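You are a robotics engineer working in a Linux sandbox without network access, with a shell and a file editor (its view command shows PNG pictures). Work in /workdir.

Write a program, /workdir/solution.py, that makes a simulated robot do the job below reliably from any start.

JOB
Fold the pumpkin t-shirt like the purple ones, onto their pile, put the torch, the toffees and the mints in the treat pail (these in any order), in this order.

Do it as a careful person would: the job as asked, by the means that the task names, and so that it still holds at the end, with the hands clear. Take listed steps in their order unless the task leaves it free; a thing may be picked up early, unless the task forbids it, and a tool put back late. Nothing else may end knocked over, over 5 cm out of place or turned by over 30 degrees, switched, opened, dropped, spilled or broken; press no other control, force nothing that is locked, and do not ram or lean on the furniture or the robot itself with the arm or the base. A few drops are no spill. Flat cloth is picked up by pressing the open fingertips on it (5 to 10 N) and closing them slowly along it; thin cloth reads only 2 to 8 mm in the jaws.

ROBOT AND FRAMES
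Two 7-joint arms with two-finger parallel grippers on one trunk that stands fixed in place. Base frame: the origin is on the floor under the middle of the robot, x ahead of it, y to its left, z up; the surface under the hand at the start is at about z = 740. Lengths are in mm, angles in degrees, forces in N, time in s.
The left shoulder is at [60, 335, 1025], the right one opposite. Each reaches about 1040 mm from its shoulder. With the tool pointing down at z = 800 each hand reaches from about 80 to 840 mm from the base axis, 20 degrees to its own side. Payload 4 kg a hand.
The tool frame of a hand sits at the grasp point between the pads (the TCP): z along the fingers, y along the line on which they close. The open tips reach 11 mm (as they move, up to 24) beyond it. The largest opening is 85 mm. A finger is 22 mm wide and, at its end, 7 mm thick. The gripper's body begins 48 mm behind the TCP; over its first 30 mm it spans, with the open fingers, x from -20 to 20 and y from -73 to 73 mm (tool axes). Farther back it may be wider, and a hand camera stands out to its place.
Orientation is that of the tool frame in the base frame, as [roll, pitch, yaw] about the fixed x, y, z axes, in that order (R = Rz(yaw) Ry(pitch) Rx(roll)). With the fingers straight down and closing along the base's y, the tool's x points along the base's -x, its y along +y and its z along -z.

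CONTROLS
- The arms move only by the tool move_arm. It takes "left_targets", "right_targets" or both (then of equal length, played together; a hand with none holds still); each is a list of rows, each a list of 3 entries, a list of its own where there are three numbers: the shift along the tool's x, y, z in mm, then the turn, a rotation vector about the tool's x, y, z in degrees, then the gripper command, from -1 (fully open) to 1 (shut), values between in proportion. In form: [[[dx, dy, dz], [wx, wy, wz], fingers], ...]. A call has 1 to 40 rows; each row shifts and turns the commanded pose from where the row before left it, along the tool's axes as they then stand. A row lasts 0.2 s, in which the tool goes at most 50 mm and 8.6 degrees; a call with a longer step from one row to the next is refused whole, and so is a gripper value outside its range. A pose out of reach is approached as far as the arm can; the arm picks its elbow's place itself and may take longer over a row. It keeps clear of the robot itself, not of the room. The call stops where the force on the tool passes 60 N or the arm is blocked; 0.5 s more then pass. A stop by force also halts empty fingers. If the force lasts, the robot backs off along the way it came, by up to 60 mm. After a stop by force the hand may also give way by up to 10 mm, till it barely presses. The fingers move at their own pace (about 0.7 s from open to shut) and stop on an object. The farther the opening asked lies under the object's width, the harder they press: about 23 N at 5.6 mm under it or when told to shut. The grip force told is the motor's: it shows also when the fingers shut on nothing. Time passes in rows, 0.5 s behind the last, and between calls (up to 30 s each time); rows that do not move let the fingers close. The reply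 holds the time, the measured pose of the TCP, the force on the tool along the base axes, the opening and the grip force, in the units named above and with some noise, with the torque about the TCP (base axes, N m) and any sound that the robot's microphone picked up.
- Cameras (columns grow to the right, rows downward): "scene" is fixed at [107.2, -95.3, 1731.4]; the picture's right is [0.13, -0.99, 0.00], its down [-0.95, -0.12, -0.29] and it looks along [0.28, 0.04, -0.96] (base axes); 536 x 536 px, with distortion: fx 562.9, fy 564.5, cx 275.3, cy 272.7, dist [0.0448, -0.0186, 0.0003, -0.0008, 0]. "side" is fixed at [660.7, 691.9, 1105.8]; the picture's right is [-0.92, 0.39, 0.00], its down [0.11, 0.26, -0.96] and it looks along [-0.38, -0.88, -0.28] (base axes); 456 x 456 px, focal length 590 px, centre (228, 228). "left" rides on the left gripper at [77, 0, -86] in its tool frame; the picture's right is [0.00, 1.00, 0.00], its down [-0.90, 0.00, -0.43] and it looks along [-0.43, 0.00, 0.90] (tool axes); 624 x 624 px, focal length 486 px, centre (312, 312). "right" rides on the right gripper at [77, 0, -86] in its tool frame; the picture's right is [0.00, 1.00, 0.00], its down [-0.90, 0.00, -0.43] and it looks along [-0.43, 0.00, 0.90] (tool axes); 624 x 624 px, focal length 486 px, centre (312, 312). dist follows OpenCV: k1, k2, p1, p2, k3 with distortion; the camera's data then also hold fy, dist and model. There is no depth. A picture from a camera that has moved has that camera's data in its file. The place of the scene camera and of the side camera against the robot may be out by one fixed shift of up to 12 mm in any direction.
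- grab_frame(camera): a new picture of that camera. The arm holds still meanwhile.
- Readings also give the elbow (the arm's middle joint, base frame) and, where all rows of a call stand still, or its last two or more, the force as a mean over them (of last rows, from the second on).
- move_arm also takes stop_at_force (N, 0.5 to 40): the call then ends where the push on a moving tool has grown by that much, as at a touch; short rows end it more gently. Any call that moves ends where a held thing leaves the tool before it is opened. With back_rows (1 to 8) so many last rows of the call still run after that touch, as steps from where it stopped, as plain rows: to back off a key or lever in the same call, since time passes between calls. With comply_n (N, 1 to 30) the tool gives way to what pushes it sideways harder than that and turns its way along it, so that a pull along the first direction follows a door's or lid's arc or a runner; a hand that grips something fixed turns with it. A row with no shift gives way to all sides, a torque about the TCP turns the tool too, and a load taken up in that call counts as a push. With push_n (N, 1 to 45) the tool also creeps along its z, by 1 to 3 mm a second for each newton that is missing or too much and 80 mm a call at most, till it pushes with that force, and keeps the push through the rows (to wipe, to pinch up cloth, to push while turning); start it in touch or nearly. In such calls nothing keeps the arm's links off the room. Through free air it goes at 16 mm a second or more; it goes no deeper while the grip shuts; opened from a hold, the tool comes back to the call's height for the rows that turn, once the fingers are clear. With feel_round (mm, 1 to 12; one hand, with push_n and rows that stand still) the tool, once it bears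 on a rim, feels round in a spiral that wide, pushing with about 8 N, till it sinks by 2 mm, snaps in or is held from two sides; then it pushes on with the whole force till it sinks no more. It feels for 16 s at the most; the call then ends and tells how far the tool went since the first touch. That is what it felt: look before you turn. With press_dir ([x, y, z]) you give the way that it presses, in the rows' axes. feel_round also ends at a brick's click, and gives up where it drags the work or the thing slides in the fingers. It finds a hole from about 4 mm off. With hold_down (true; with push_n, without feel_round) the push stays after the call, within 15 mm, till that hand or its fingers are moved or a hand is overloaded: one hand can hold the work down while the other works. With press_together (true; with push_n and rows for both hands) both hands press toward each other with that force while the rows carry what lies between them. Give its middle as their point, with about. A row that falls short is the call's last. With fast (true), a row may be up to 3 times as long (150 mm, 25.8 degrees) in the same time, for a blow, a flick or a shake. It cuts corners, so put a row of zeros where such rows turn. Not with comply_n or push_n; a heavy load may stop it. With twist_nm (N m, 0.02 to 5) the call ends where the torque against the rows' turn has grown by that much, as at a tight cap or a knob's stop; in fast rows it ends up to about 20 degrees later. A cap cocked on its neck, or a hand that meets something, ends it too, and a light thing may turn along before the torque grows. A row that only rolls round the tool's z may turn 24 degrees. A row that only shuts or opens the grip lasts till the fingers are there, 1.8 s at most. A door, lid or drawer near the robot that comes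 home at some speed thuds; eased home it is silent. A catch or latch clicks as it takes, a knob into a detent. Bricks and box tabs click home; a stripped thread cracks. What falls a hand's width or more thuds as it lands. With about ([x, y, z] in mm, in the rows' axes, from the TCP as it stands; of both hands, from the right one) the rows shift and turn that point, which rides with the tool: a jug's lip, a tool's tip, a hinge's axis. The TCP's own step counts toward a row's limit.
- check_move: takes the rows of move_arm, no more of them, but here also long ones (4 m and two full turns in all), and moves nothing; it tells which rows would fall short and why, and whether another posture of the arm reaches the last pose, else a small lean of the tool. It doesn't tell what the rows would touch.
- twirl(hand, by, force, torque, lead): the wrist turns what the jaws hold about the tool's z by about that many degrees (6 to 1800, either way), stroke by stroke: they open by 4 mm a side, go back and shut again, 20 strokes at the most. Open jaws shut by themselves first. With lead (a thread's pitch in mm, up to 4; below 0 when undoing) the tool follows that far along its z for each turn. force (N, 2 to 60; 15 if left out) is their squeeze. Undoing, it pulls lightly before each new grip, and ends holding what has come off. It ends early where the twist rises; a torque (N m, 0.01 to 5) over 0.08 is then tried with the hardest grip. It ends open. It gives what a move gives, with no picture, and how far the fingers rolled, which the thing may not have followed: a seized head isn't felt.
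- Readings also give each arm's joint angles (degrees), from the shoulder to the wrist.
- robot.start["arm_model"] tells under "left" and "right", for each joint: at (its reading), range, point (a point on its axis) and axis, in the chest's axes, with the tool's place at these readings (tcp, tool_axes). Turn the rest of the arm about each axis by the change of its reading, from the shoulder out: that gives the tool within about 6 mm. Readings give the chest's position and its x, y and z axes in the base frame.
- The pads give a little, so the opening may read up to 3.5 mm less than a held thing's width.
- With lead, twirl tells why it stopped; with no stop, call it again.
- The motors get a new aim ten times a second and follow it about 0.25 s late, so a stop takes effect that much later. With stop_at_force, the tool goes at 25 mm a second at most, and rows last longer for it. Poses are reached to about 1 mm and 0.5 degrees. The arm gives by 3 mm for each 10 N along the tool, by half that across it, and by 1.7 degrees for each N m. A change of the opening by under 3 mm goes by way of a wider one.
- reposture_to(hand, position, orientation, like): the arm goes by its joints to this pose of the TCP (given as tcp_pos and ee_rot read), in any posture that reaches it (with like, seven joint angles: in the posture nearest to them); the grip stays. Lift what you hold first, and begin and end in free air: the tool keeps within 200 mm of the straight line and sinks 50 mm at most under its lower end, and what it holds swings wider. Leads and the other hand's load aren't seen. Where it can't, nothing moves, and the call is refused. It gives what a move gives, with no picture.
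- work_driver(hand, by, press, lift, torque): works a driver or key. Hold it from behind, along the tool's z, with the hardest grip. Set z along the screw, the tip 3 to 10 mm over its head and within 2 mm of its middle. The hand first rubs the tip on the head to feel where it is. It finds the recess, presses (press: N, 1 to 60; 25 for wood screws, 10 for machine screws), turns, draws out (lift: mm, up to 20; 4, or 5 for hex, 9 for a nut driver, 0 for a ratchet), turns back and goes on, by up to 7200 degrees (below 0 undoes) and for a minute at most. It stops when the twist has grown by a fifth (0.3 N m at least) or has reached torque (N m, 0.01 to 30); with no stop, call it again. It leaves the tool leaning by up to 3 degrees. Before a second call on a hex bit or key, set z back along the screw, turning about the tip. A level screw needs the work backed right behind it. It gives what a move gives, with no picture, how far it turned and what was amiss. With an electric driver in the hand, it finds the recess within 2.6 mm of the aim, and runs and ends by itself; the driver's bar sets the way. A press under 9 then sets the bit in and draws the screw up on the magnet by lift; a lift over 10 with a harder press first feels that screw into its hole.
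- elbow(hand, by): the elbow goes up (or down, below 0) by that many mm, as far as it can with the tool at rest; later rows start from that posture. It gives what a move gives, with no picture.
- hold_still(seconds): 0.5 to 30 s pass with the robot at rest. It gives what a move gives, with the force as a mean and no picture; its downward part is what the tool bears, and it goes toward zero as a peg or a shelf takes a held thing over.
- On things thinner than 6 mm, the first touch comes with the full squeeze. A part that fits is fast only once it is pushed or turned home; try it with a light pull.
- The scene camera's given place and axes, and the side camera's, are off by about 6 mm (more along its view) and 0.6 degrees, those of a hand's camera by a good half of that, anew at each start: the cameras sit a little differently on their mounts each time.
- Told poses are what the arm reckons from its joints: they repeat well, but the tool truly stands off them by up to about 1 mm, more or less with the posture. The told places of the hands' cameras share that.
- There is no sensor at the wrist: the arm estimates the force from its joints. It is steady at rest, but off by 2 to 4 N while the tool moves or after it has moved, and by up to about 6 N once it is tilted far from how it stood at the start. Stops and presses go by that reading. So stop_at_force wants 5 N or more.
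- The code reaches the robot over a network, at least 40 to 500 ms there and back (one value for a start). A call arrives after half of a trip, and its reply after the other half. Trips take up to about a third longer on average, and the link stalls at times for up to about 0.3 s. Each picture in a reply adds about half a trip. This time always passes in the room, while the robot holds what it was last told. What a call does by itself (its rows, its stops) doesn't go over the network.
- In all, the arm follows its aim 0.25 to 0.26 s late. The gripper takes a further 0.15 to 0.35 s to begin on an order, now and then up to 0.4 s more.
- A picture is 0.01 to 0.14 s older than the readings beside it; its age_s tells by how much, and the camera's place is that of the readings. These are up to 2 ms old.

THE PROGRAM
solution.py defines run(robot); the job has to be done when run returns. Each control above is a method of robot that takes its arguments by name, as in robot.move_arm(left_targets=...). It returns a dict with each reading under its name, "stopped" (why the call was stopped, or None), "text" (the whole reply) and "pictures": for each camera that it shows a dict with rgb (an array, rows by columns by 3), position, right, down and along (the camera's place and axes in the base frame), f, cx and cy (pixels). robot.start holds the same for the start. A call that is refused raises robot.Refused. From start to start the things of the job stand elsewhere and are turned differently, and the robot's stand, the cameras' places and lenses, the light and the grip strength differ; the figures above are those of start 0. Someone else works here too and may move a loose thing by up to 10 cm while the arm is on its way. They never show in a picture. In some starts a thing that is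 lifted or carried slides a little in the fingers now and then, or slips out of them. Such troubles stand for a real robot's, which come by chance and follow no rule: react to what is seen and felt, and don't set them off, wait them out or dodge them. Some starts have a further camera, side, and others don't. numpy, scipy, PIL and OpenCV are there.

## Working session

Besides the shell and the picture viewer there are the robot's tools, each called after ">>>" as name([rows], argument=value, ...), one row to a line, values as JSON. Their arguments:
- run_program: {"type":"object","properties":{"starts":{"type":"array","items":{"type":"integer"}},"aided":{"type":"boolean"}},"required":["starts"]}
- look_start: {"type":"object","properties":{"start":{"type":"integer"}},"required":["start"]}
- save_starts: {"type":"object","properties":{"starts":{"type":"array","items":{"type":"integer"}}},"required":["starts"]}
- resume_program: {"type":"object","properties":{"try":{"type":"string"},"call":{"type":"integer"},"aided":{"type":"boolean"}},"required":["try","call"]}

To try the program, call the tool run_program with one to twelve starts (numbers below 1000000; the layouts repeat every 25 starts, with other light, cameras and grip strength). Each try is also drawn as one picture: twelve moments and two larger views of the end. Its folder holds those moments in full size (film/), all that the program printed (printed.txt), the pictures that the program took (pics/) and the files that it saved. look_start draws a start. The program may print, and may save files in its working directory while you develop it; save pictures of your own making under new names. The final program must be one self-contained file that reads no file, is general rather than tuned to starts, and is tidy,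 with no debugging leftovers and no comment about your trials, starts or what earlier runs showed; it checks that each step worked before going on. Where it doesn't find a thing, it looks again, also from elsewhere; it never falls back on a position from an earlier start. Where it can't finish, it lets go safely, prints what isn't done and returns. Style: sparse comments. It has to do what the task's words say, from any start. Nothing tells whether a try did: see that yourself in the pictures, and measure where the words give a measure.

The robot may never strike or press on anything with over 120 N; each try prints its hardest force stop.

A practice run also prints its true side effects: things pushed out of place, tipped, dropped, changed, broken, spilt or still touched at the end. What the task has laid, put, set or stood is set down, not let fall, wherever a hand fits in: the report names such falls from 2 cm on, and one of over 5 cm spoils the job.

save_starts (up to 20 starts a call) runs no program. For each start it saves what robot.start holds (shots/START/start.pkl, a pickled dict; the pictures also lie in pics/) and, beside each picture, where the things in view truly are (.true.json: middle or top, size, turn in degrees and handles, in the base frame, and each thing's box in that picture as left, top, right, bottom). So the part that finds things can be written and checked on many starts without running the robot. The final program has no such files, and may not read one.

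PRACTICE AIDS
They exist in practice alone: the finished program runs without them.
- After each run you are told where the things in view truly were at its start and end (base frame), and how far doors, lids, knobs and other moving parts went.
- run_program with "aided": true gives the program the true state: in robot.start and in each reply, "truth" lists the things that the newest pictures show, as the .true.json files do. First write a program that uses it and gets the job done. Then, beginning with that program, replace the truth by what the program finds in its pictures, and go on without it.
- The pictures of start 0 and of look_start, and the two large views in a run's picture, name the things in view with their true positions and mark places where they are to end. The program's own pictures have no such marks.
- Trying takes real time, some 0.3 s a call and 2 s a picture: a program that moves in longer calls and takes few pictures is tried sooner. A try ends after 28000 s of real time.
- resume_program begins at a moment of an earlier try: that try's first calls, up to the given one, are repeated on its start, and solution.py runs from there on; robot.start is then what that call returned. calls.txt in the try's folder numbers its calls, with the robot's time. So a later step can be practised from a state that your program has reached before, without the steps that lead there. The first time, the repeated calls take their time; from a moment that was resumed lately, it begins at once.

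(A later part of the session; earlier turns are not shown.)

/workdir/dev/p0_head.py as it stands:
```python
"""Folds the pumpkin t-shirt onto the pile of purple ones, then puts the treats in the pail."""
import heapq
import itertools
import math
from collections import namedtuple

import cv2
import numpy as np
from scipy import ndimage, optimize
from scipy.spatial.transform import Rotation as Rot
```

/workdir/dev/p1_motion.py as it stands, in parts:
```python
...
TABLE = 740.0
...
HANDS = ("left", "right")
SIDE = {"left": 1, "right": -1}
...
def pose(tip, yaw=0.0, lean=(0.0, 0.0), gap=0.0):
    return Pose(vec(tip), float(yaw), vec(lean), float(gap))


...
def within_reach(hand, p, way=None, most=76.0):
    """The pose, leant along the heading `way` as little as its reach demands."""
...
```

```bash
cd /workdir; cat dev/p4_shirt.py; cat dev/e17.py
```

```text
# ---------------------------------------------------------------- the shirt's outline

# A flat shirt: how far its top edge lies behind the collar's peaks, by distance from its middle.
TOP_EDGE = ([0, 25, 42, 52, 68, 90, 130], [13, 11, 4, -1, 13, 24, 41])
SHOULDER_SEAM, CUFF, CLOTH = 128.0, vec(100, 240), TABLE + 2.0
Box = namedtuple("Box", "frame length width fill")


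def cuff_of(outline):
    """A frame on the heap's clearest cuff, a straight stretch between two sharp corners."""
    found = []
    for angle in range(0, 360, 2):
        frame = Frame(outline[0], angle)
        o = frame.local(outline)
        edge, band = (o[o[:, 1] < o[:, 1].min() + depth, 0] for depth in (8, 24))
        length = 2 * len(np.unique(edge // 2))
        found.append((min(length, 90) - 2 * (np.ptp(band) - length), Frame(frame.world(edge.min(), o[:, 1].min() + 2), angle)))
    return max(found, key=lambda f: f[0])[1]


def edge_at(o, across, toward):
    """The outline's point at this second coordinate, on the edge that faces `toward`."""
    return furthest(o[abs(o[:, 1] - across) < 2.5], toward)


def side_between(o, first, last, side):
    """How far the outline reaches to this side between two first coordinates."""
    return furthest(o[(o[:, 0] > first) & (o[:, 0] < last)], side * 90)[1]


def collar_of(outline):
    """A frame at the collar of a shirt laid out away from the robot, with its first axis toward the hem."""
    frame = Frame(outline.mean(0), 0.0)
    for _ in range(3):
        o = frame.local(outline)
        along = o[:, 0].max() - np.arange(50, 155, 5)
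        slope, offset = np.polyfit(along, [side_between(o, s - 2, s + 2, 1) + side_between(o, s - 2, s + 2, -1) for s in along], 1) / 2
        frame = Frame(frame.world(0, offset), np.clip(frame.angle + math.degrees(math.atan(slope)), -35, 35))
    o = frame.local(outline)
    peaks = np.array([furthest(o, 180 + side * 13) for side in (1, -1)])
    plain = 55 < norm(peaks[0] - peaks[1]) < 125 and abs(peaks[:, 1].mean()) < 50
    collar = peaks.mean(0) if plain else vec(o[:, 0].min(), 0)
    hem = np.mean([furthest(o, side * 45) for side in (1, -1)], 0)
    return Frame(frame.world(collar), frame.angle + heading(hem - collar))


def top_misfit(o):
    across = np.arange(-120, 121, 4)
    rest = np.array([o[abs(o[:, 1] - t) < 2, 0].min(initial=200.0) for t in across]) - np.interp(abs(across), *TOP_EDGE)
    return float(np.std(rest - np.polyfit(across, rest, 1)[0] * across))


def box_of(outline):
    middle, size, angle = cv2.minAreaRect(outline.astype(np.float32))
    frame = Frame(vec(middle), wrap(angle, 90))
    return Box(frame, *np.ptp(frame.local(outline), axis=0), cv2.contourArea(outline.astype(np.float32)) / np.prod(size))


# ---------------------------------------------------------------- folding

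def pinch_pose(hand, point, yaw, tilt=0.0, z=CLOTH):
    """A pose that puts both fingertips on the point: it leans only across the closing line."""
    for turn in (0, 12, -12, 24, -24, 36, -36):
        try:
            return within_reach(hand, pose(vec(point, z), yaw + turn, unit(yaw + turn) * tilt), yaw + turn, 55.0)
        except Failed:
            continue
    raise Failed(f"the {hand} hand cannot reach the shirt")


class Shirt:
    """Spreads the shirt face down with its collar at `area`, folds it and draws it onto the pile."""

    def __init__(self, room, area):
        self.room, self.body = room, room.body
        self.x, self.y = area

    def look(self, z=CLOTH):
        """Looks down on the work area with both hands' cameras."""
        body, centre, cloth = self.body, vec(self.x + 220, self.y), None
        body.rise(HANDS, OVERHEAD)
        for height in (480, 540, 560):
            body.travel({h: look_pose(h, centre + (0, SIDE[h] * 110), height, -SIDE[h] * 90) for h in HANDS})
            cloth = cloth_in([body.picture(h) for h in HANDS], centre, z)
            if cloth and (abs(cloth.outline - centre) < (0.58 * height, 330)).all():
                break
            if cloth:
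                centre = (cloth.outline.min(0) + cloth.outline.max(0)) / 2
        if not cloth:
            raise Failed("the shirt is not in view")
        return cloth

    def look_at(self, place, z):
        self.room.use("right")
        self.body.rise(["right"], OVERHEAD)
        self.body.travel({"right": look_pose("right", place, 430, above=5)})
        return cloth_in([self.body.picture("right")], place, z, 260)

    def pinch(self, at, middle, opening, in_turn=False):
        """Presses the open fingertips on the cloth and shuts them along it; an empty hand tries again nearer the middle."""
        body = self.body
        hover = {h: within_reach(h, p.but(tip=vec(p.tip[:2], OVERHEAD), gap=opening)) for h, p in at.items()}
        for goals in [{h: p} for h, p in hover.items()] if in_turn else [hover]:
            body.travel(goals)
        empty = list(at)
        for again in range(4):
            wide = opening + 4 * again
            spots = {h: at[h].but(gap=wide).moved(3.5 * again * unit(heading(middle - at[h].tip[:2])), 0) for h in empty}

            def pressed(gap):
                corners = {h: 7 * unit(norm(p.lean))[1] + 4 * (1 - unit(norm(p.lean))[0]) for h, p in spots.items()}
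                return {h: p.but(gap=gap).moved(0, 0, corners[h] - 4.6 - again + tip_reach(gap) - TIP) for h, p in spots.items()}
            over, near = ({h: p.moved(0, 0, z) for h, p in spots.items()} for z in (30 if again else 60, 8))
            if body.move(over, near, {**pressed(wide), "rows": 2}, pressed(0.0), pressed(0.0)):
                empty = [h for h in empty if not 1.75 < body.gap(h) < 25.0]
            if not empty:
                return True
            body.open(empty, wide)
            body.move({h: body.aim[h].moved(0, 0, 25) for h in empty})
        self.release(list(at), opening)
        return False

    def release(self, hands, gap, back=0.0):
        body = self.body
        body.open(hands, gap)
        away = {h: body.aim[h].but(tip=body.aim[h].tip - back * body.aim[h].axis()) for h in hands}
        body.move(away, {h: within_reach(h, p.moved(0, 0, 80)) for h, p in away.items()})

    def heap_grips(self):
        """Finds the heap, and the tips of the two sleeves that stick out of it."""
        room = self.room
        for _ in range(4):
            cloth = self.look_at(room.heap, CLOTH + 1) if room.heap is not None else None
            if not cloth:
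                room.survey()
                continue
            before, room.heap = room.heap, (cloth.outline.min(0) + cloth.outline.max(0)) / 2
            if norm(room.heap - before) < 60:
                break
        else:
            raise Failed("the shirt cannot be found")
        cuff = cuff_of(cloth.outline)
        inward = cuff.angle + 90
        grips = [(cuff.world(21, 14), inward, 20.0, CLOTH + 0.5),
                 (furthest(cloth.outline, inward + 5) + 7 * unit(inward + 135), inward + 45, 0.0, CLOTH)]
        grips.sort(key=lambda grip: -grip[0][1])
        return {h: pinch_pose(h, point, wrap(yaw, 180), tilt, z) for h, (point, yaw, tilt, z) in zip(HANDS, grips)}

    def lay(self, half, yaw, *stations):
        """Carries the hanging shirt through stations (ahead of the collar's place, height, lean), and lets go."""
        def both(ahead, z, lean):
            return {h: within_reach(h, pose((self.x + ahead, self.y + SIDE[h] * half, TABLE + z), -SIDE[h] * yaw,
                                            (lean, -SIDE[h] * yaw / 6)), 0) for h in HANDS}
        lifted = {h: within_reach(h, self.body.aim[h].moved(0, 0, 80)) for h in HANDS}
        self.body.move(lifted, *(both(*station) for station in stations[:2]))
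        self.body.move(*(both(*station) for station in stations[2:]), step=self.pace)
        self.release(HANDS, 30.0)

    pace = 45.0

    def lay_by_sleeves(self, at, middle, half):
        """Hangs the shirt from its sleeves, and draws it out over the table with the hem trailing."""
        if self.pinch(at, middle, 40.0, in_turn=True):
            self.lay(half, 0, (125, 420, 30), (-20, 420, 20), (-10, 380, 20), (370, 80, 20), (390, 10, 10))
            return True
        return False

    def lay_by_hem(self, frame, outline, taut, *stations):
        """Hangs the shirt from the corners of its hem, and lays it out away from the robot."""
        o = frame.local(outline)
        spots = [frame.world(edge_at(o, furthest(o, side * 48)[1] - side * 12, 0) - (7, 0)) for side in (1, -1)]
        spots.sort(key=lambda p: -p[1])
        at = {h: pinch_pose(h, p, -SIDE[h] * 85, 12.0, CLOTH + 0.5) for h, p in zip(HANDS, spots)}
        if self.pinch(at, outline.mean(0), 35.0):
            span = norm(self.body.aim["left"].tip - self.body.aim["right"].tip)
            self.lay(span / 2 + taut, 85, *stations, (436, 12, 0))
            return True
        return False

    def fold_side(self, frame, outline, side, hem_half=100.0, top_half=116.0):
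        """One hand takes the hem's corner and the other the sleeve; both swing over the crease."""
        o = frame.local(outline)
        own, other = HANDS[::side]
        out = frame.angle + side * 90
        spots = {own: edge_at(o, furthest(o, side * 45)[1] - side * 19, 0) - (5, 0),
                 other: furthest(o[o[:, 0] < 200], side * 112) - (0, side * 4)}
        at = {own: pinch_pose(own, frame.world(spots[own]), frame.angle, 15.0),
              other: pinch_pose(other, frame.world(spots[other]), out, 25.0)}
        if not self.pinch(at, outline.mean(0), 30.0, in_turn=True):
            return False
        legs = []
        for angle in range(30, 181, 30):
            legs.append({})
            for hand, half in ((own, hem_half), (other, top_half)):
                flap = abs(spots[hand][1]) - 4 - half
                c, s = flap * unit(angle)
                tip = vec(frame.world(spots[hand][0], side * (half + c)), CLOTH + 2 + 0.6 * s + 14 * min(angle / 90, 1))
                lean = at[hand].lean + (unit(out) * (45 if hand == other else 30) - at[hand].lean) * angle / 180
                legs[-1][hand] = within_reach(hand, at[hand].but(tip=tip, lean=lean))
        self.body.move(*legs, step=30.0)
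        self.release(HANDS, 28.0, back=25.0)
        return True

    def fold_half(self, frame, outline):
        """Swings the shoulders over onto the hem."""
        o = frame.local(outline)
        end = np.median([edge_at(o, t, 0)[0] for t in range(-60, 61, 20)])
        top, hem = ([side_between(o, *part, SIDE[h]) for h in HANDS] for part in ((0, 45), (end - 60, end)))
        shift, crease = np.mean(hem) - np.mean(top), (end - 14) / 2
        spots = {h: edge_at(o, t - SIDE[h] * 14, 180) + (6, 0) for h, t in zip(HANDS, top)}
        at = {h: pinch_pose(h, frame.world(p), frame.angle - SIDE[h] * 100, 27.0, CLOTH + 2.5) for h, p in spots.items()}
        if not self.pinch(at, outline.mean(0), 35.0):
            return False
        legs = []
        for angle in (20, 45, 70, 95, 120, 145, 165, 180):
            legs.append({})
            for hand, (along, across) in spots.items():
                c, s = (crease - along) * unit(angle)
                tip = vec(frame.world(crease - c, across + (shift + SIDE[hand] * 4) * angle / 180),
                          CLOTH + 4 + 0.75 * s + 16 * min(angle / 90, 1))
                legs[-1][hand] = within_reach(hand, at[hand].but(tip=tip), frame.angle)
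        self.body.move(*legs, step=40.0)
        self.release(HANDS, 26.0, back=25.0)
        return True

    def tow(self, box, shift, level, heights):
        """Draws the folded shirt along by its leading edge; `heights` pairs the way still to go with the hand's height."""
        hand, way = "right", heading(shift)
        self.room.use(hand)
        slant = np.maximum(abs(unit(way - box.frame.angle)), 1e-3)
        spot = box.frame.origin + min((vec(box.length, box.width) / 2 - 13) / slant) * unit(way)
        yaw = azimuth(hand, spot) + wrap(way + 90 - azimuth(hand, spot), 180)
        last = within_reach(hand, pose(vec(spot + shift, TABLE + 30), yaw), yaw)
        at = pinch_pose(hand, spot, yaw, last.lean @ unit(yaw), level + 5)
        if not self.pinch({hand: at}, box.frame.origin, 55.0):
            return
        path = [at.but(tip=vec(spot + shift - min(rest, norm(shift)) * unit(way), z)) for rest, z in heights]
        self.body.move(*({hand: within_reach(hand, p)} for p in path), step=20.0)
        self.release([hand], 45.0, back=25.0)
def describe(tag, c, frame=None):
    if frame is None:
        note("SHIRT", tag, "area", c.area, "printed", c.printed); return
    o = frame.local(c.outline)
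    span = [[round(furthest(o[abs(o[:, 0] - s) < 3], k * 90)[1]) for s in (50, 100, 160, 220, 300, 400) if (abs(o[:, 0] - s) < 3).any()] for k in (1, -1)]
    note("SHIRT", tag, frame.origin.round(), f"a{frame.angle:.1f} m{top_misfit(o):.1f} A{c.area//1000} p{c.printed} L{o[:, 0].max():.0f} W{o[:,1].max():.0f},{o[:,1].min():.0f}", span)
def bx(b, g=None):
    return f"{(g.local(b.frame.origin) if g else b.frame.origin).round()} a{b.frame.angle - (g.angle if g else 0):.1f} {b.length:.0f}x{b.width:.0f} f{b.fill:.2f}"
def run(robot):
    V = (START // 25) % 6
    body = Body(robot)
    room = Room(body)
    room.survey()
    area = room.work_area()
    room.make_room(area[1])
    sh = Shirt(room, area)
    sh.unfurl()
    c = sh.look(); describe("unfurled", c)
    f = Frame(vec(c.outline[:, 0].max(), sh.y), 180.0)
    args = [(10, 3, 30), (10, 9, 30), (16, 6, 30), (10, 6, 5), (10, 6, 70), (10, 6, 30)][V]
    for k in range(3):
        if V == 5 and k == 1: sh.lay_by_shoulders(f, c.outline)
        else: sh.lay_by_hem(f, c.outline, *args)
        c = sh.look(); f = collar_of(c.outline); describe(f"V{V}", c, f)
    for side in (-1, 1):
        sh.fold_side(f, c.outline, side)
        c = sh.look(CLOTH + 2)
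    describe("sides", c, f)
    sh.fold_half(f, c.outline)
    c = sh.look(CLOTH + 6); box = box_of(c.outline); note("SHIRT half", bx(box))
    pile = room.locate("pile", "right")
    goal = Frame(pile.place, wrap(pile.turn, 180))
    top = TABLE + PILE_HEIGHT
    dx = goal.origin[0] - box.frame.origin[0] + 15
    sh.tow(box, vec(dx, 0), TABLE, [(abs(dx) - 15, TABLE + 22), (15, TABLE + 22), (0, TABLE + 12)])
    c = sh.look_at(box.frame.origin + (dx, 0), CLOTH + 8); box = box_of(c.outline); note("SHIRT staged", bx(box, goal))
    shift = goal.origin - box.frame.origin
    sh.tow(box, shift, TABLE, [(norm(shift) - 15, TABLE + 22), (300, TABLE + 22), (200, top + 80), (110, top + 80), (55, top + 60), (15, top + 25), (0, top + 13)])
    c = sh.look_at(goal.origin, top + 12); note("SHIRT piled", bx(box_of(c.outline), goal), goal)
```

```bash
cd /workdir; cat dev/p3_room.py; cat dev/mk.sh
```

```text
# ---------------------------------------------------------------- treats and pail

TREATS = ("toffees", "mints", "torch")
# Where each treat stands in the pail: its direction, taken from the arm's, and its distance from the middle.
SLOTS = {"toffees": (75.0, 32.0), "mints": (-75.0, 29.0), "torch": (165.0, 37.0)}
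WORK_HALF_WIDTH = 285.0
OVERHEAD, SKIM = TABLE + 170.0, 12.0


class Room:
    """Knows where the things stand, and moves the rigid ones."""

    def __init__(self, body):
        self.body = body
        self.things = {}
        self.heap = self.table = self.pail_home = self.slot_way = None
        self.rests = {h: look_pose(h, (580, SIDE[h] * 640), 560, 0, 3) for h in HANDS}

    def notice(self, pic):
        for name in SHAPES:
            seen, known = find(pic, name), self.things.get(name)
            if seen and (not known or seen.trust >= max(known.trust, 1)):
                self.things[name] = seen
        return pic

    def survey(self):
        body, pics = self.body, []
        self.things = {}
        body.rise(HANDS, OVERHEAD + 60)
        inward = {h: look_pose(h, (560, SIDE[h] * 270), 560, -SIDE[h] * 90, 5) for h in HANDS}
        for hand in HANDS:
            body.settle(hand, inward[hand])
        for views in (inward, self.rests):
            body.travel(views)
            pics += [self.notice(body.picture(hand)) for hand in HANDS]
        wood = [on_level(pic, contour(patch), TABLE) for pic in pics for patch in blobs(colours(pic)["wood"], 40000)[:1]]
        if not wood:
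            raise Failed("the table is not in view")
        self.table = cv2.convexHull(np.vstack(wood).astype(np.float32))
        pics.append(self.notice(body.picture("scene")))
        heaps = [on_level(pic, contour(patch), TABLE + 30) for pic in pics for patch in blobs(colours(pic)["shirt"], 1500)[:1]]
        if heaps:
            widest = max(heaps, key=lambda outline: cv2.contourArea(outline.astype(np.float32)))
            self.heap = (widest.min(0) + widest.max(0)) / 2

    def on_table(self, point):
        """How far the point lies inside the table's edge."""
        return cv2.pointPolygonTest(self.table, (float(point[0]), float(point[1])), True)

    def use(self, hand):
        """Takes the other hand out of the way."""
        for other in HANDS:
            if other != hand and self.body.aim[other].distance(self.rests[other]) > 20:
                self.body.rise([other], OVERHEAD)
                self.body.travel({other: self.rests[other]})

    def hands_for(self, point):
        """Both hands, the one that suits this place first."""
        return HANDS if norm(point - SHOULDER["left"][:2]) < max(715.0, norm(point - SHOULDER["right"][:2])) else HANDS[::-1]

    def locate(self, name, hand=None, yaw=None):
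        """Looks closely at the thing, from another side or all over the table if it must."""
        height = {"pile": 440.0, "pail": 380.0}.get(name, 330.0)
        for turn, higher in ((0, 0), (0, 0), (50, 120), (0, 0), (-50, 60), (0, 0)):
            if name not in self.things:
                self.survey()
                continue
            place = self.things[name].place
            eye = hand or self.hands_for(place)[0]
            self.use(eye)
            self.body.rise([eye], OVERHEAD)
            view = azimuth(eye, place) if yaw is None else yaw
            self.body.travel({eye: look_pose(eye, place, height + higher, view + turn)})
            pic = self.body.picture(eye)
            seen = find(self.notice(pic), name)
            if seen:
                self.things[name] = seen
                if seen.trust and norm(seen.place - place) < 70:
                    return seen
            elif higher:
                del self.things[name]
        raise Failed(f"the {name} cannot be found")

    def obstacles(self, *besides):
        found = [(t.place, t.radius, t.height) for n, t in self.things.items() if n not in besides]
        return found + ([(self.heap, 100.0, 110.0)] if self.heap is not None else [])

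    def clearance(self, p, *besides):
        """How far fingers, held thing, knuckles, wrist and camera stay from other things, up to 15 mm."""
        jaw = p.gap / 2
        parts = np.array([(0, 0, 0, 30), (0, jaw + 2, 0, 12), (0, jaw + 17, -50, 17), (0, 52, -90, 18), (0, 0, -120, 46), (77, 0, -110, 22)])
        places = p.tip + p.rot().apply(np.vstack([parts[:, :3], parts[:, :3] * (1, -1, 1)]))
        sizes = np.tile(parts[:, 3], 2)
        return min([15.0] + [np.where(places[:, 2] - 0.6 * sizes < TABLE + height,
                                      np.linalg.norm(places[:, :2] - place, axis=1) - radius - sizes, 15.0).min()
                             for place, radius, height in self.obstacles(*besides)])

    def route(self, name, hand, start, end):
        """Poses that carry a treat just clear of the table round the other things, or else over them."""
        a, b = start.moved(0, 0, SKIM).but(gap=end.gap), end.moved(0, 0, SKIM)
        least = min(self.clearance(a, name), self.clearance(b, name), 12.0) - 2.0
        corners = [place + (radius + (105 if height > 60 else 60)) * unit(angle)
                   for place, radius, height in self.obstacles(name, "pile") for angle in range(0, 360, 30)]
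        stops = [a, b]
        for corner in corners:
            gone, left = norm(corner - a.tip[:2]), norm(corner - b.tip[:2])
            stop = a.toward(b, gone / (gone + left)).but(tip=vec(corner, a.tip[2]))
            if self.on_table(corner) > 35:
                stops.append(stop)

        def free(p, q):
            between = (p.toward(q, t) for t in np.linspace(0, 1, 3 + int(p.distance(q) / 20))[1:])
            return all(self.clearance(r, name) > least and reaches(hand, r) for r in between)

        queue, reached = [(0.0, 0.0, (0,))], set()
        while queue:
            _, length, path = heapq.heappop(queue)
            if path[-1] in reached or len(path) > 1 and not free(stops[path[-2]], stops[path[-1]]):
                continue
            if path[-1] == 1:
                return [stops[i] for i in path]
            reached.add(path[-1])
            for i in set(range(len(stops))) - reached:
                longer = length + norm(stops[i].tip - stops[path[-1]].tip) + 20
                heapq.heappush(queue, (longer + norm(stops[i].tip - b.tip), longer, path + (i,)))
        return [a.moved(0, 0, PAIL_RIM + 15), b.moved(0, 0, PAIL_RIM + 15), b]

    def grasps(self, name, hand, leans, widest):
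        thing = self.things[name]
        for rank, grip in enumerate(g for g in thing.shape.grips if g.width <= widest):
            spot = thing.place + grip.along * unit(thing.turn)
            way = azimuth(hand, spot)
            turns = range(-105, 106, 15) if grip.yaw is None else [wrap(thing.turn + grip.yaw + k - way) for k in (0, 180)]
            for turn, lean in itertools.product(turns, leans):
                p = pose(vec(spot, TABLE + grip.z), way + turn, unit(way + turn) * lean, min(grip.width + 28.0, OPEN))
                if reaches(hand, p) and reaches(hand, p.moved(0, 0, 60)):
                    yield 15 * rank + 0.1 * abs(turn) + 0.5 * abs(lean) - 4 * self.clearance(p, name), grip, p, lean

    def plan_carry(self, name, hand, goal, yaws, leans, into_pail=False):
        """The best grip and poses for taking a treat and for setting it down the same way up."""
        thing, plans = self.things[name], []
        for cost, grip, take, lean in sorted(self.grasps(name, hand, leans, 50 if into_pail else OPEN), key=lambda g: g[0])[:40]:
            for yaw in yaws:
                spot = Frame(goal, yaw).world(Frame(thing.place, take.yaw).local(take.tip[:2]))
                put = pose(vec(spot, take.tip[2] + PAIL_FLOOR * into_pail), yaw, unit(yaw) * lean, grip.width + 7.0)
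                if reaches(hand, put) and reaches(hand, put.moved(0, 0, 60)):
                    room = 0 if into_pail else self.clearance(put, name)
                    plans.append((cost + 0.1 * abs(yaw - take.yaw) - 4 * room, hand, grip, take, put))
        return min(plans, key=lambda plan: plan[0])[1:] if plans else None

    def still_there(self, name, hand, p):
        """Brings the open hand over its grasp and takes a last look."""
        thing = self.things[name]
        self.use(hand)
        self.body.travel({hand: within_reach(hand, p.but(tip=vec(p.tip[:2], max(OVERHEAD, p.tip[2] + 110)), gap=OPEN))})
        seen = find(self.body.picture(hand), name)
        moved = not seen or norm(seen.place - thing.place) > (8.0 if seen.trust else 0.8 * thing.radius + 12.0)
        if moved and seen:
            self.things[name] = seen
        return not moved

    def take(self, name, hand, grip, p):
        body = self.body
        if not self.still_there(name, hand, p):
            return False
        body.move({hand: p.opened(p.gap).moved(0, 0, self.things[name].height - grip.z + 14)})
        if body.move({hand: p.opened(p.gap)}, stop_at_force=12.0):
            body.move({hand: p.opened(grip.width).but(gap=0.0), "rows": 5})
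            if abs(body.gap(hand) - grip.width) < 7.0:
                return True
        self.let_go(hand, p.gap)
        return False

    def let_go(self, hand, gap):
        body = self.body
        wedged = not body.open([hand], gap)
        here = body.aim[hand]
        body.move({hand: here.but(tip=here.tip - 36 * here.axis()), "rows": 2})
        if wedged:
            body.move({hand: body.aim[hand].but(gap=max(gap - 25.0, 0.0)), "rows": 4})
        body.rise([hand], OVERHEAD)

    def lower(self, hand, p):
        """Lowers the held thing until it stands; says how far above the pose that is."""
        for _ in range(2):
            self.body.move({hand: p.but(gap=0.0).moved(0, 0, -2)}, stop_at_force=7.0)
            if self.body.aim[hand].tip[2] < p.tip[2] + 10:
                break
        return self.body.aim[hand].tip[2] - p.tip[2]

    def bring(self, hand, width, *poses):
        """Carries the held treat through these poses; says whether it is still in the fingers."""
        self.body.move(*({hand: within_reach(hand, p.but(gap=0.0))} for p in poses), step=30.0)
        if abs(self.body.gap(hand) - width) < 9.0:
            return True
        self.let_go(hand, width + 7.0)
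        return False

    def shift_treat(self, name, goal):
        for _ in range(5):
            start = self.locate(name).place
            if norm(start - goal) < 15:
                return
            plans = (self.plan_carry(name, hand, goal, azimuth(hand, goal) + np.arange(-105, 106, 15), (0, -12, 12, 24, 34))
                     for hand in self.hands_for(start))
            plan = next(filter(None, plans), None)
            if not plan:
                break
            hand, grip, take, put = plan
            route = self.route(name, hand, take, put)
            if self.take(name, hand, grip, take) and self.bring(hand, grip.width, *route):
                self.lower(hand, put)
                self.let_go(hand, put.gap + 6.0)
                self.things[name] = self.things[name]._replace(place=goal)
                return
        raise Failed(f"the {name} cannot be moved aside")

    def shift_pail(self, goal):
        """Carries the pail by its rim, just clear of the table and without turning it."""
        body, hand = self.body, "left"
        for _ in range(6):
            start = self.locate("pail", hand).place
            if norm(start - goal) < 15:
                return
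            self.clear_way(start, goal)
            way, plans = azimuth(hand, (start + goal) / 2), []
            for turn, side, lean in itertools.product(range(-90, 91, 15), (1, -1), (0, 10, 20, 30, 40)):
                out = unit(way + turn + side * 90)
                ends = [pose(vec(at + 73 * out, TABLE + PAIL_RIM - 28), way + turn, unit(way + turn) * lean - 5.5 * out, 40.0)
                        for at in (start, goal)]
                path = [ends[0].toward(ends[1], t) for t in np.linspace(0, 1, 7)]
                if all(reaches(hand, p.moved(0, 0, z)) for p in path[::3] for z in (0, 40)):
                    plans.append((0.1 * abs(turn) + lean - 4 * min(self.clearance(p, "pail") for p in path), *ends))
            if not plans:
                break
            _, take, put = min(plans, key=lambda plan: plan[0])
            if not self.still_there("pail", hand, take):
                continue
            body.move({hand: take.moved(0, 0, 45)})
            if body.move({hand: take}, stop_at_force=10.0):
                body.move({hand: take.but(gap=0.0), "rows": 5})
                shut = [p.but(gap=0.0).moved(0, 0, z) for p, z in ((take, SKIM), (put, SKIM), (put, 1.0))]
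                if body.gap(hand) > 1.0 and body.move(*({hand: p, "rows": 2} for p in shut), step=25.0):
                    self.things["pail"] = self.things["pail"]._replace(place=goal)
            self.let_go(hand, take.gap)
        raise Failed("the pail cannot be moved")

    def clear_way(self, start, goal):
        for name in TREATS:
            thing = self.things[name]
            if norm(thing.place - start) > PAIL_RADIUS and off_segment(thing.place, start, goal) < PAIL_RADIUS + thing.radius + 5:
                self.shift_treat(name, self.handy_spot(name, "left", (start, goal)))

    def handy_spot(self, name, hand, strip):
        """A free place off the pail's strip from which this hand can take the treat."""
        wish = SHOULDER[hand][:2] + 540 * unit(azimuth(hand, self.things[name].place))
        spots = [p for p in wish + np.mgrid[-300:301:20, -300:301:20].reshape(2, -1).T
                 if self.on_table(p) > 60 and off_segment(p, *strip) > PAIL_RADIUS + 75
                 and all(norm(p - place) > radius + 85 for place, radius, _ in self.obstacles(name))]
        return min(spots, key=lambda p: norm(p - wish), default=self.things[name].place)

    def free_spots(self, name, limit, taken):
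        """Places for the thing to the left of `limit`, nearest first; `taken` lists strips to keep off."""
        thing = self.things[name]
        grid = np.mgrid[240:860:15, limit + thing.radius + 12:limit + 330:15].reshape(2, -1).T
        spots = [p for p in grid if 370 < norm(p - SHOULDER["left"][:2]) < 800 and self.on_table(p) > min(thing.radius + 15, 78)
                 and all(off_segment(p, a, b) > radius + thing.radius + 42 for a, b, radius in taken)]
        return sorted(spots, key=lambda p: norm(p - thing.place))

    def parking(self, middle):
        """Where to move what stands in the way of folding at y = middle; None if there is no room."""
        limit = max(middle + WORK_HALF_WIDTH, -np.inf if self.heap is None else self.heap[1] + 230)
        in_way = [n for n in TREATS + ("pail",) if self.things[n].place[1] - self.things[n].radius < limit]
        pail = self.things["pail"]
        for goal in self.free_spots("pail", limit, [])[:60:4] if "pail" in in_way else [pail.place]:
            moves = {}
            taken = [(pail.place, goal, pail.radius)] + [(self.things[n].place,) * 2 + (self.things[n].radius,) for n in TREATS]
            for name in sorted(TREATS, key=lambda n: -self.things[n].place[1]):
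                thing = self.things[name]
                if name in in_way or ("pail" in in_way and off_segment(thing.place, pail.place, goal) < 100 + thing.radius):
                    moves[name] = next(iter(self.free_spots(name, limit, taken)), None)
                    if moves[name] is None:
                        break
                    taken.append((moves[name], moves[name], thing.radius))
            else:
                return {**moves, "pail": goal} if "pail" in in_way else moves
        return None

    def work_area(self):
        """The place for the collar: as near the robot's middle as the pile and the need for room allow."""
        for name in SHAPES:
            if name not in self.things or not self.things[name].trust:
                self.locate(name, "right" if name == "pile" else None)
        best, least = None, self.things["pile"].place[1] + 100 + WORK_HALF_WIDTH
        for middle in sorted(np.arange(max(least, -230.0), max(least + 40, 40.0), 25.0), key=abs):
            if best and abs(middle) > best[0]:
                break
            moves = self.parking(middle)
            if moves is not None:
                cost = abs(middle) + 20 * len(moves) + 60 * ("pail" in moves)
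                best = min(best or (cost, middle), (cost, middle))
        if not best:
            raise Failed("there is no room to fold the shirt")
        front = next(x for x in range(150, 600, 2) if self.on_table((x, best[1])) > 0)
        return vec(max(front + 12.0, 325.0), best[1])

    def make_room(self, middle):
        for _ in range(3):
            moves = self.parking(middle)
            if not moves:
                return
            for name, goal in moves.items():
                if name != "pail":
                    self.shift_treat(name, goal)
                    continue
                if self.pail_home is None:
                    self.pail_home = self.locate("pail", "left").place
                self.shift_pail(goal)

    def ready_pail(self):
        """Brings the pail back to its place, or a little nearer if the hands could not fill it there."""
        home = self.locate("pail").place if self.pail_home is None else self.pail_home
        hand = self.hands_for(home)[0]
        goal = home - unit(azimuth(hand, home)) * np.clip(norm(home - SHOULDER[hand][:2]) - 705.0, 0.0, 35.0)
        if self.pail_home is not None or norm(goal - home) > 15:
            self.shift_pail(goal)
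        self.pail_home = None

    def in_pail(self, name, hand):
        """Looks into the pail, and says whether the treat is in it."""
        before = self.things.pop(name)
        pail = self.locate("pail", hand)
        seen = self.things.get(name)
        self.things[name] = seen or before
        return bool(seen) and norm(seen.place - pail.place) < PAIL_RADIUS - 13

    def widest_gap(self, usual, offset):
        """The direction in the pail that the treats in it leave most free."""
        pail = self.things["pail"].place
        inside = [t for n, t in self.things.items() if n in TREATS and norm(t.place - pail) < PAIL_RADIUS]
        if not inside or any(t.trust < 2 for t in inside):
            return usual
        hulls = [cv2.convexHull((t.place + t.shape.points[:, :2] @ Frame(t.place, t.turn).axes()).astype(np.float32)) for t in inside]
        spots = {turn: tuple(pail + offset * unit(self.slot_way + turn)) for turn in range(0, 360, 5)}
        return min(spots, key=lambda turn: max(cv2.pointPolygonTest(hull, spots[turn], True) for hull in hulls))

    def plan_slot(self, name, hand):
        pail = self.things["pail"].place
        turn, offset = SLOTS[name]
        if name != "torch":
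            yaws, leans = [self.slot_way + turn], (20, 26)
        elif self.things[name].height > 70:
            turn = self.widest_gap(turn, offset)
            yaws, leans = self.slot_way + wrap(turn, 180) + np.arange(-20, 21, 20), (0, -12, 12, 22)
        else:
            yaws, leans, offset = [self.slot_way], (0, 12, 22), 0.0
        return self.plan_carry(name, hand, pail + offset * unit(self.slot_way + turn), yaws, leans, True)

    def beside_pail(self, name, hand, take, put):
        """A pose on the table, turned as it has to go in, from which the treat is lifted over the rim."""
        spots = [put.but(tip=vec(self.things["pail"].place + 165 * unit(a), take.tip[2])) for a in range(0, 360, 20)]
        spots = [p for p in spots if reaches(hand, p) and self.on_table(p.tip) > 45]
        return min(spots, key=lambda p: p.distance(take) - 20 * self.clearance(p, name), default=take)

    def lift_in(self, hand, width, beside, put):
        """Lifts the held treat over the rim and sets it down inside, or back where the pail is not found."""
        body, planned, clear = self.body, self.things["pail"].place, PAIL_RIM + 25
        if not self.bring(hand, width, beside.moved(0, 0, clear), put.moved(0, 0, clear)):
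            return
        pail = rim_in(body.picture(hand), planned)
        if pail is not None and norm(pail - planned) < 40:
            put = put.moved(pail - planned, 0)
            if not self.bring(hand, width, put.moved(0, 0, clear), put.moved(0, 0, 45)):
                return
            if self.lower(hand, put) < 40:
                return self.let_go(hand, put.gap)
        if self.bring(hand, width, put.moved(0, 0, clear), beside.moved(0, 0, clear), beside.moved(0, 0, 25)):
            self.lower(hand, beside)
            self.let_go(hand, put.gap + 6.0)

    def put_in_pail(self, name):
        for _ in range(6):
            thing = self.locate(name)
            pail = self.things["pail"].place
            if norm(thing.place - pail) < PAIL_RADIUS - 13:
                return
            hand = self.hands_for(pail)[0]
            if self.slot_way is None:
                self.slot_way = azimuth(hand, pail)
            plan = self.plan_slot(name, hand)
            if not plan:
                self.ready_pail()
                self.shift_treat(name, self.handy_spot(name, hand, (pail, pail)))
                continue
            _, grip, take, put = plan
            beside = self.beside_pail(name, hand, take, put)
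            route = self.route(name, hand, take, beside)
            if not self.take(name, hand, grip, take):
                continue
            if self.bring(hand, grip.width, *route):
                self.lift_in(hand, grip.width, beside, put)
            self.things[name] = thing._replace(place=self.body.aim[hand].tip[:2], trust=0)
            if self.in_pail(name, hand):
                return
        raise Failed(f"the {name} did not get into the pail")

cd /workdir; cat dev/p0_head.py dev/p1_motion.py dev/p2_vision.py dev/p3_room.py $(ls dev/p4_shirt.py 2>/dev/null) dev/dbg.py dev/$1.py > solution.py; python3 -m py_compile solution.py; date
```

```bash
cd /workdir; cat dev/p0_head.py dev/p1_motion.py > /tmp/m.py; cat >> /tmp/m.py <<'E'
for x in (325,350,400):
  for y in (-150,-55,0,65,110,150):
    row=[]
    for st in ((-30,510,20),(-60,510,20),(-100,510,20),(-100,465,20),(-60,465,20),(-30,465,20)):
        ok=""
        for h in HANDS:
            try:
                p=within_reach(h,pose((x+st[0],y+SIDE[h]*155,TABLE+st[1]),-SIDE[h]*85,(st[2],-SIDE[h]*85/6)),0); ok+=f"{p.lean[0]:4.0f}"
            except Failed: ok+="   X"
        row.append(ok)
    print(x,y,"|".join(row))
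E
python3 /tmp/m.py; grep -h "lay<lay_by_hem" runs/025_start*/log.txt | head -3
```

```text
325 -150   20  20|  20  20|  20   X|  20  20|  20  20|  20  20
325 -55   20  20|  20  20|  20  20|  20  20|  20  20|  20  20
325 0   20  20|  20  20|  20  20|  20  20|  20  20|  20  20
325 65   20  20|  20  20|  20  20|  20  20|  20  20|  20  20
325 110   20  20|  20  20|  20  20|  20  20|  20  20|  20  20
325 150   20  20|  20  20|   X  20|  20  20|  20  20|  20  20
350 -150   20  20|  20  20|  20   X|  20  20|  20  20|  20  20
350 -55   20  20|  20  20|  20  20|  20  20|  20  20|  20  20
350 0   20  20|  20  20|  20  20|  20  20|  20  20|  20  20
350 65   20  20|  20  20|  20  20|  20  20|  20  20|  20  20
350 110   20  20|  20  20|  20  20|  20  20|  20  20|  20  20
350 150   20  20|  20  20|   X  20|  20  20|  20  20|  20  20
400 -150   20  20|  20  20|  20  20|  20  20|  20  20|  20  20
400 -55   20  20|  20  20|  20  20|  20  20|  20  20|  20  20
400 0   20  20|  20  20|  20  20|  20  20|  20  20|  20  20
400 65   20  20|  20  20|  20  20|  20  20|  20  20|  20  20
400 110   20  20|  20  20|  20  20|  20  20|  20  20|  20  20
400 150   20  20|  20  20|  20  20|  20  20|  20  20|  20  20
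```

```bash
cd /workdir; sh dev/mk.sh e19
```

```text
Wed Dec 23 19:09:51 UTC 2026
```

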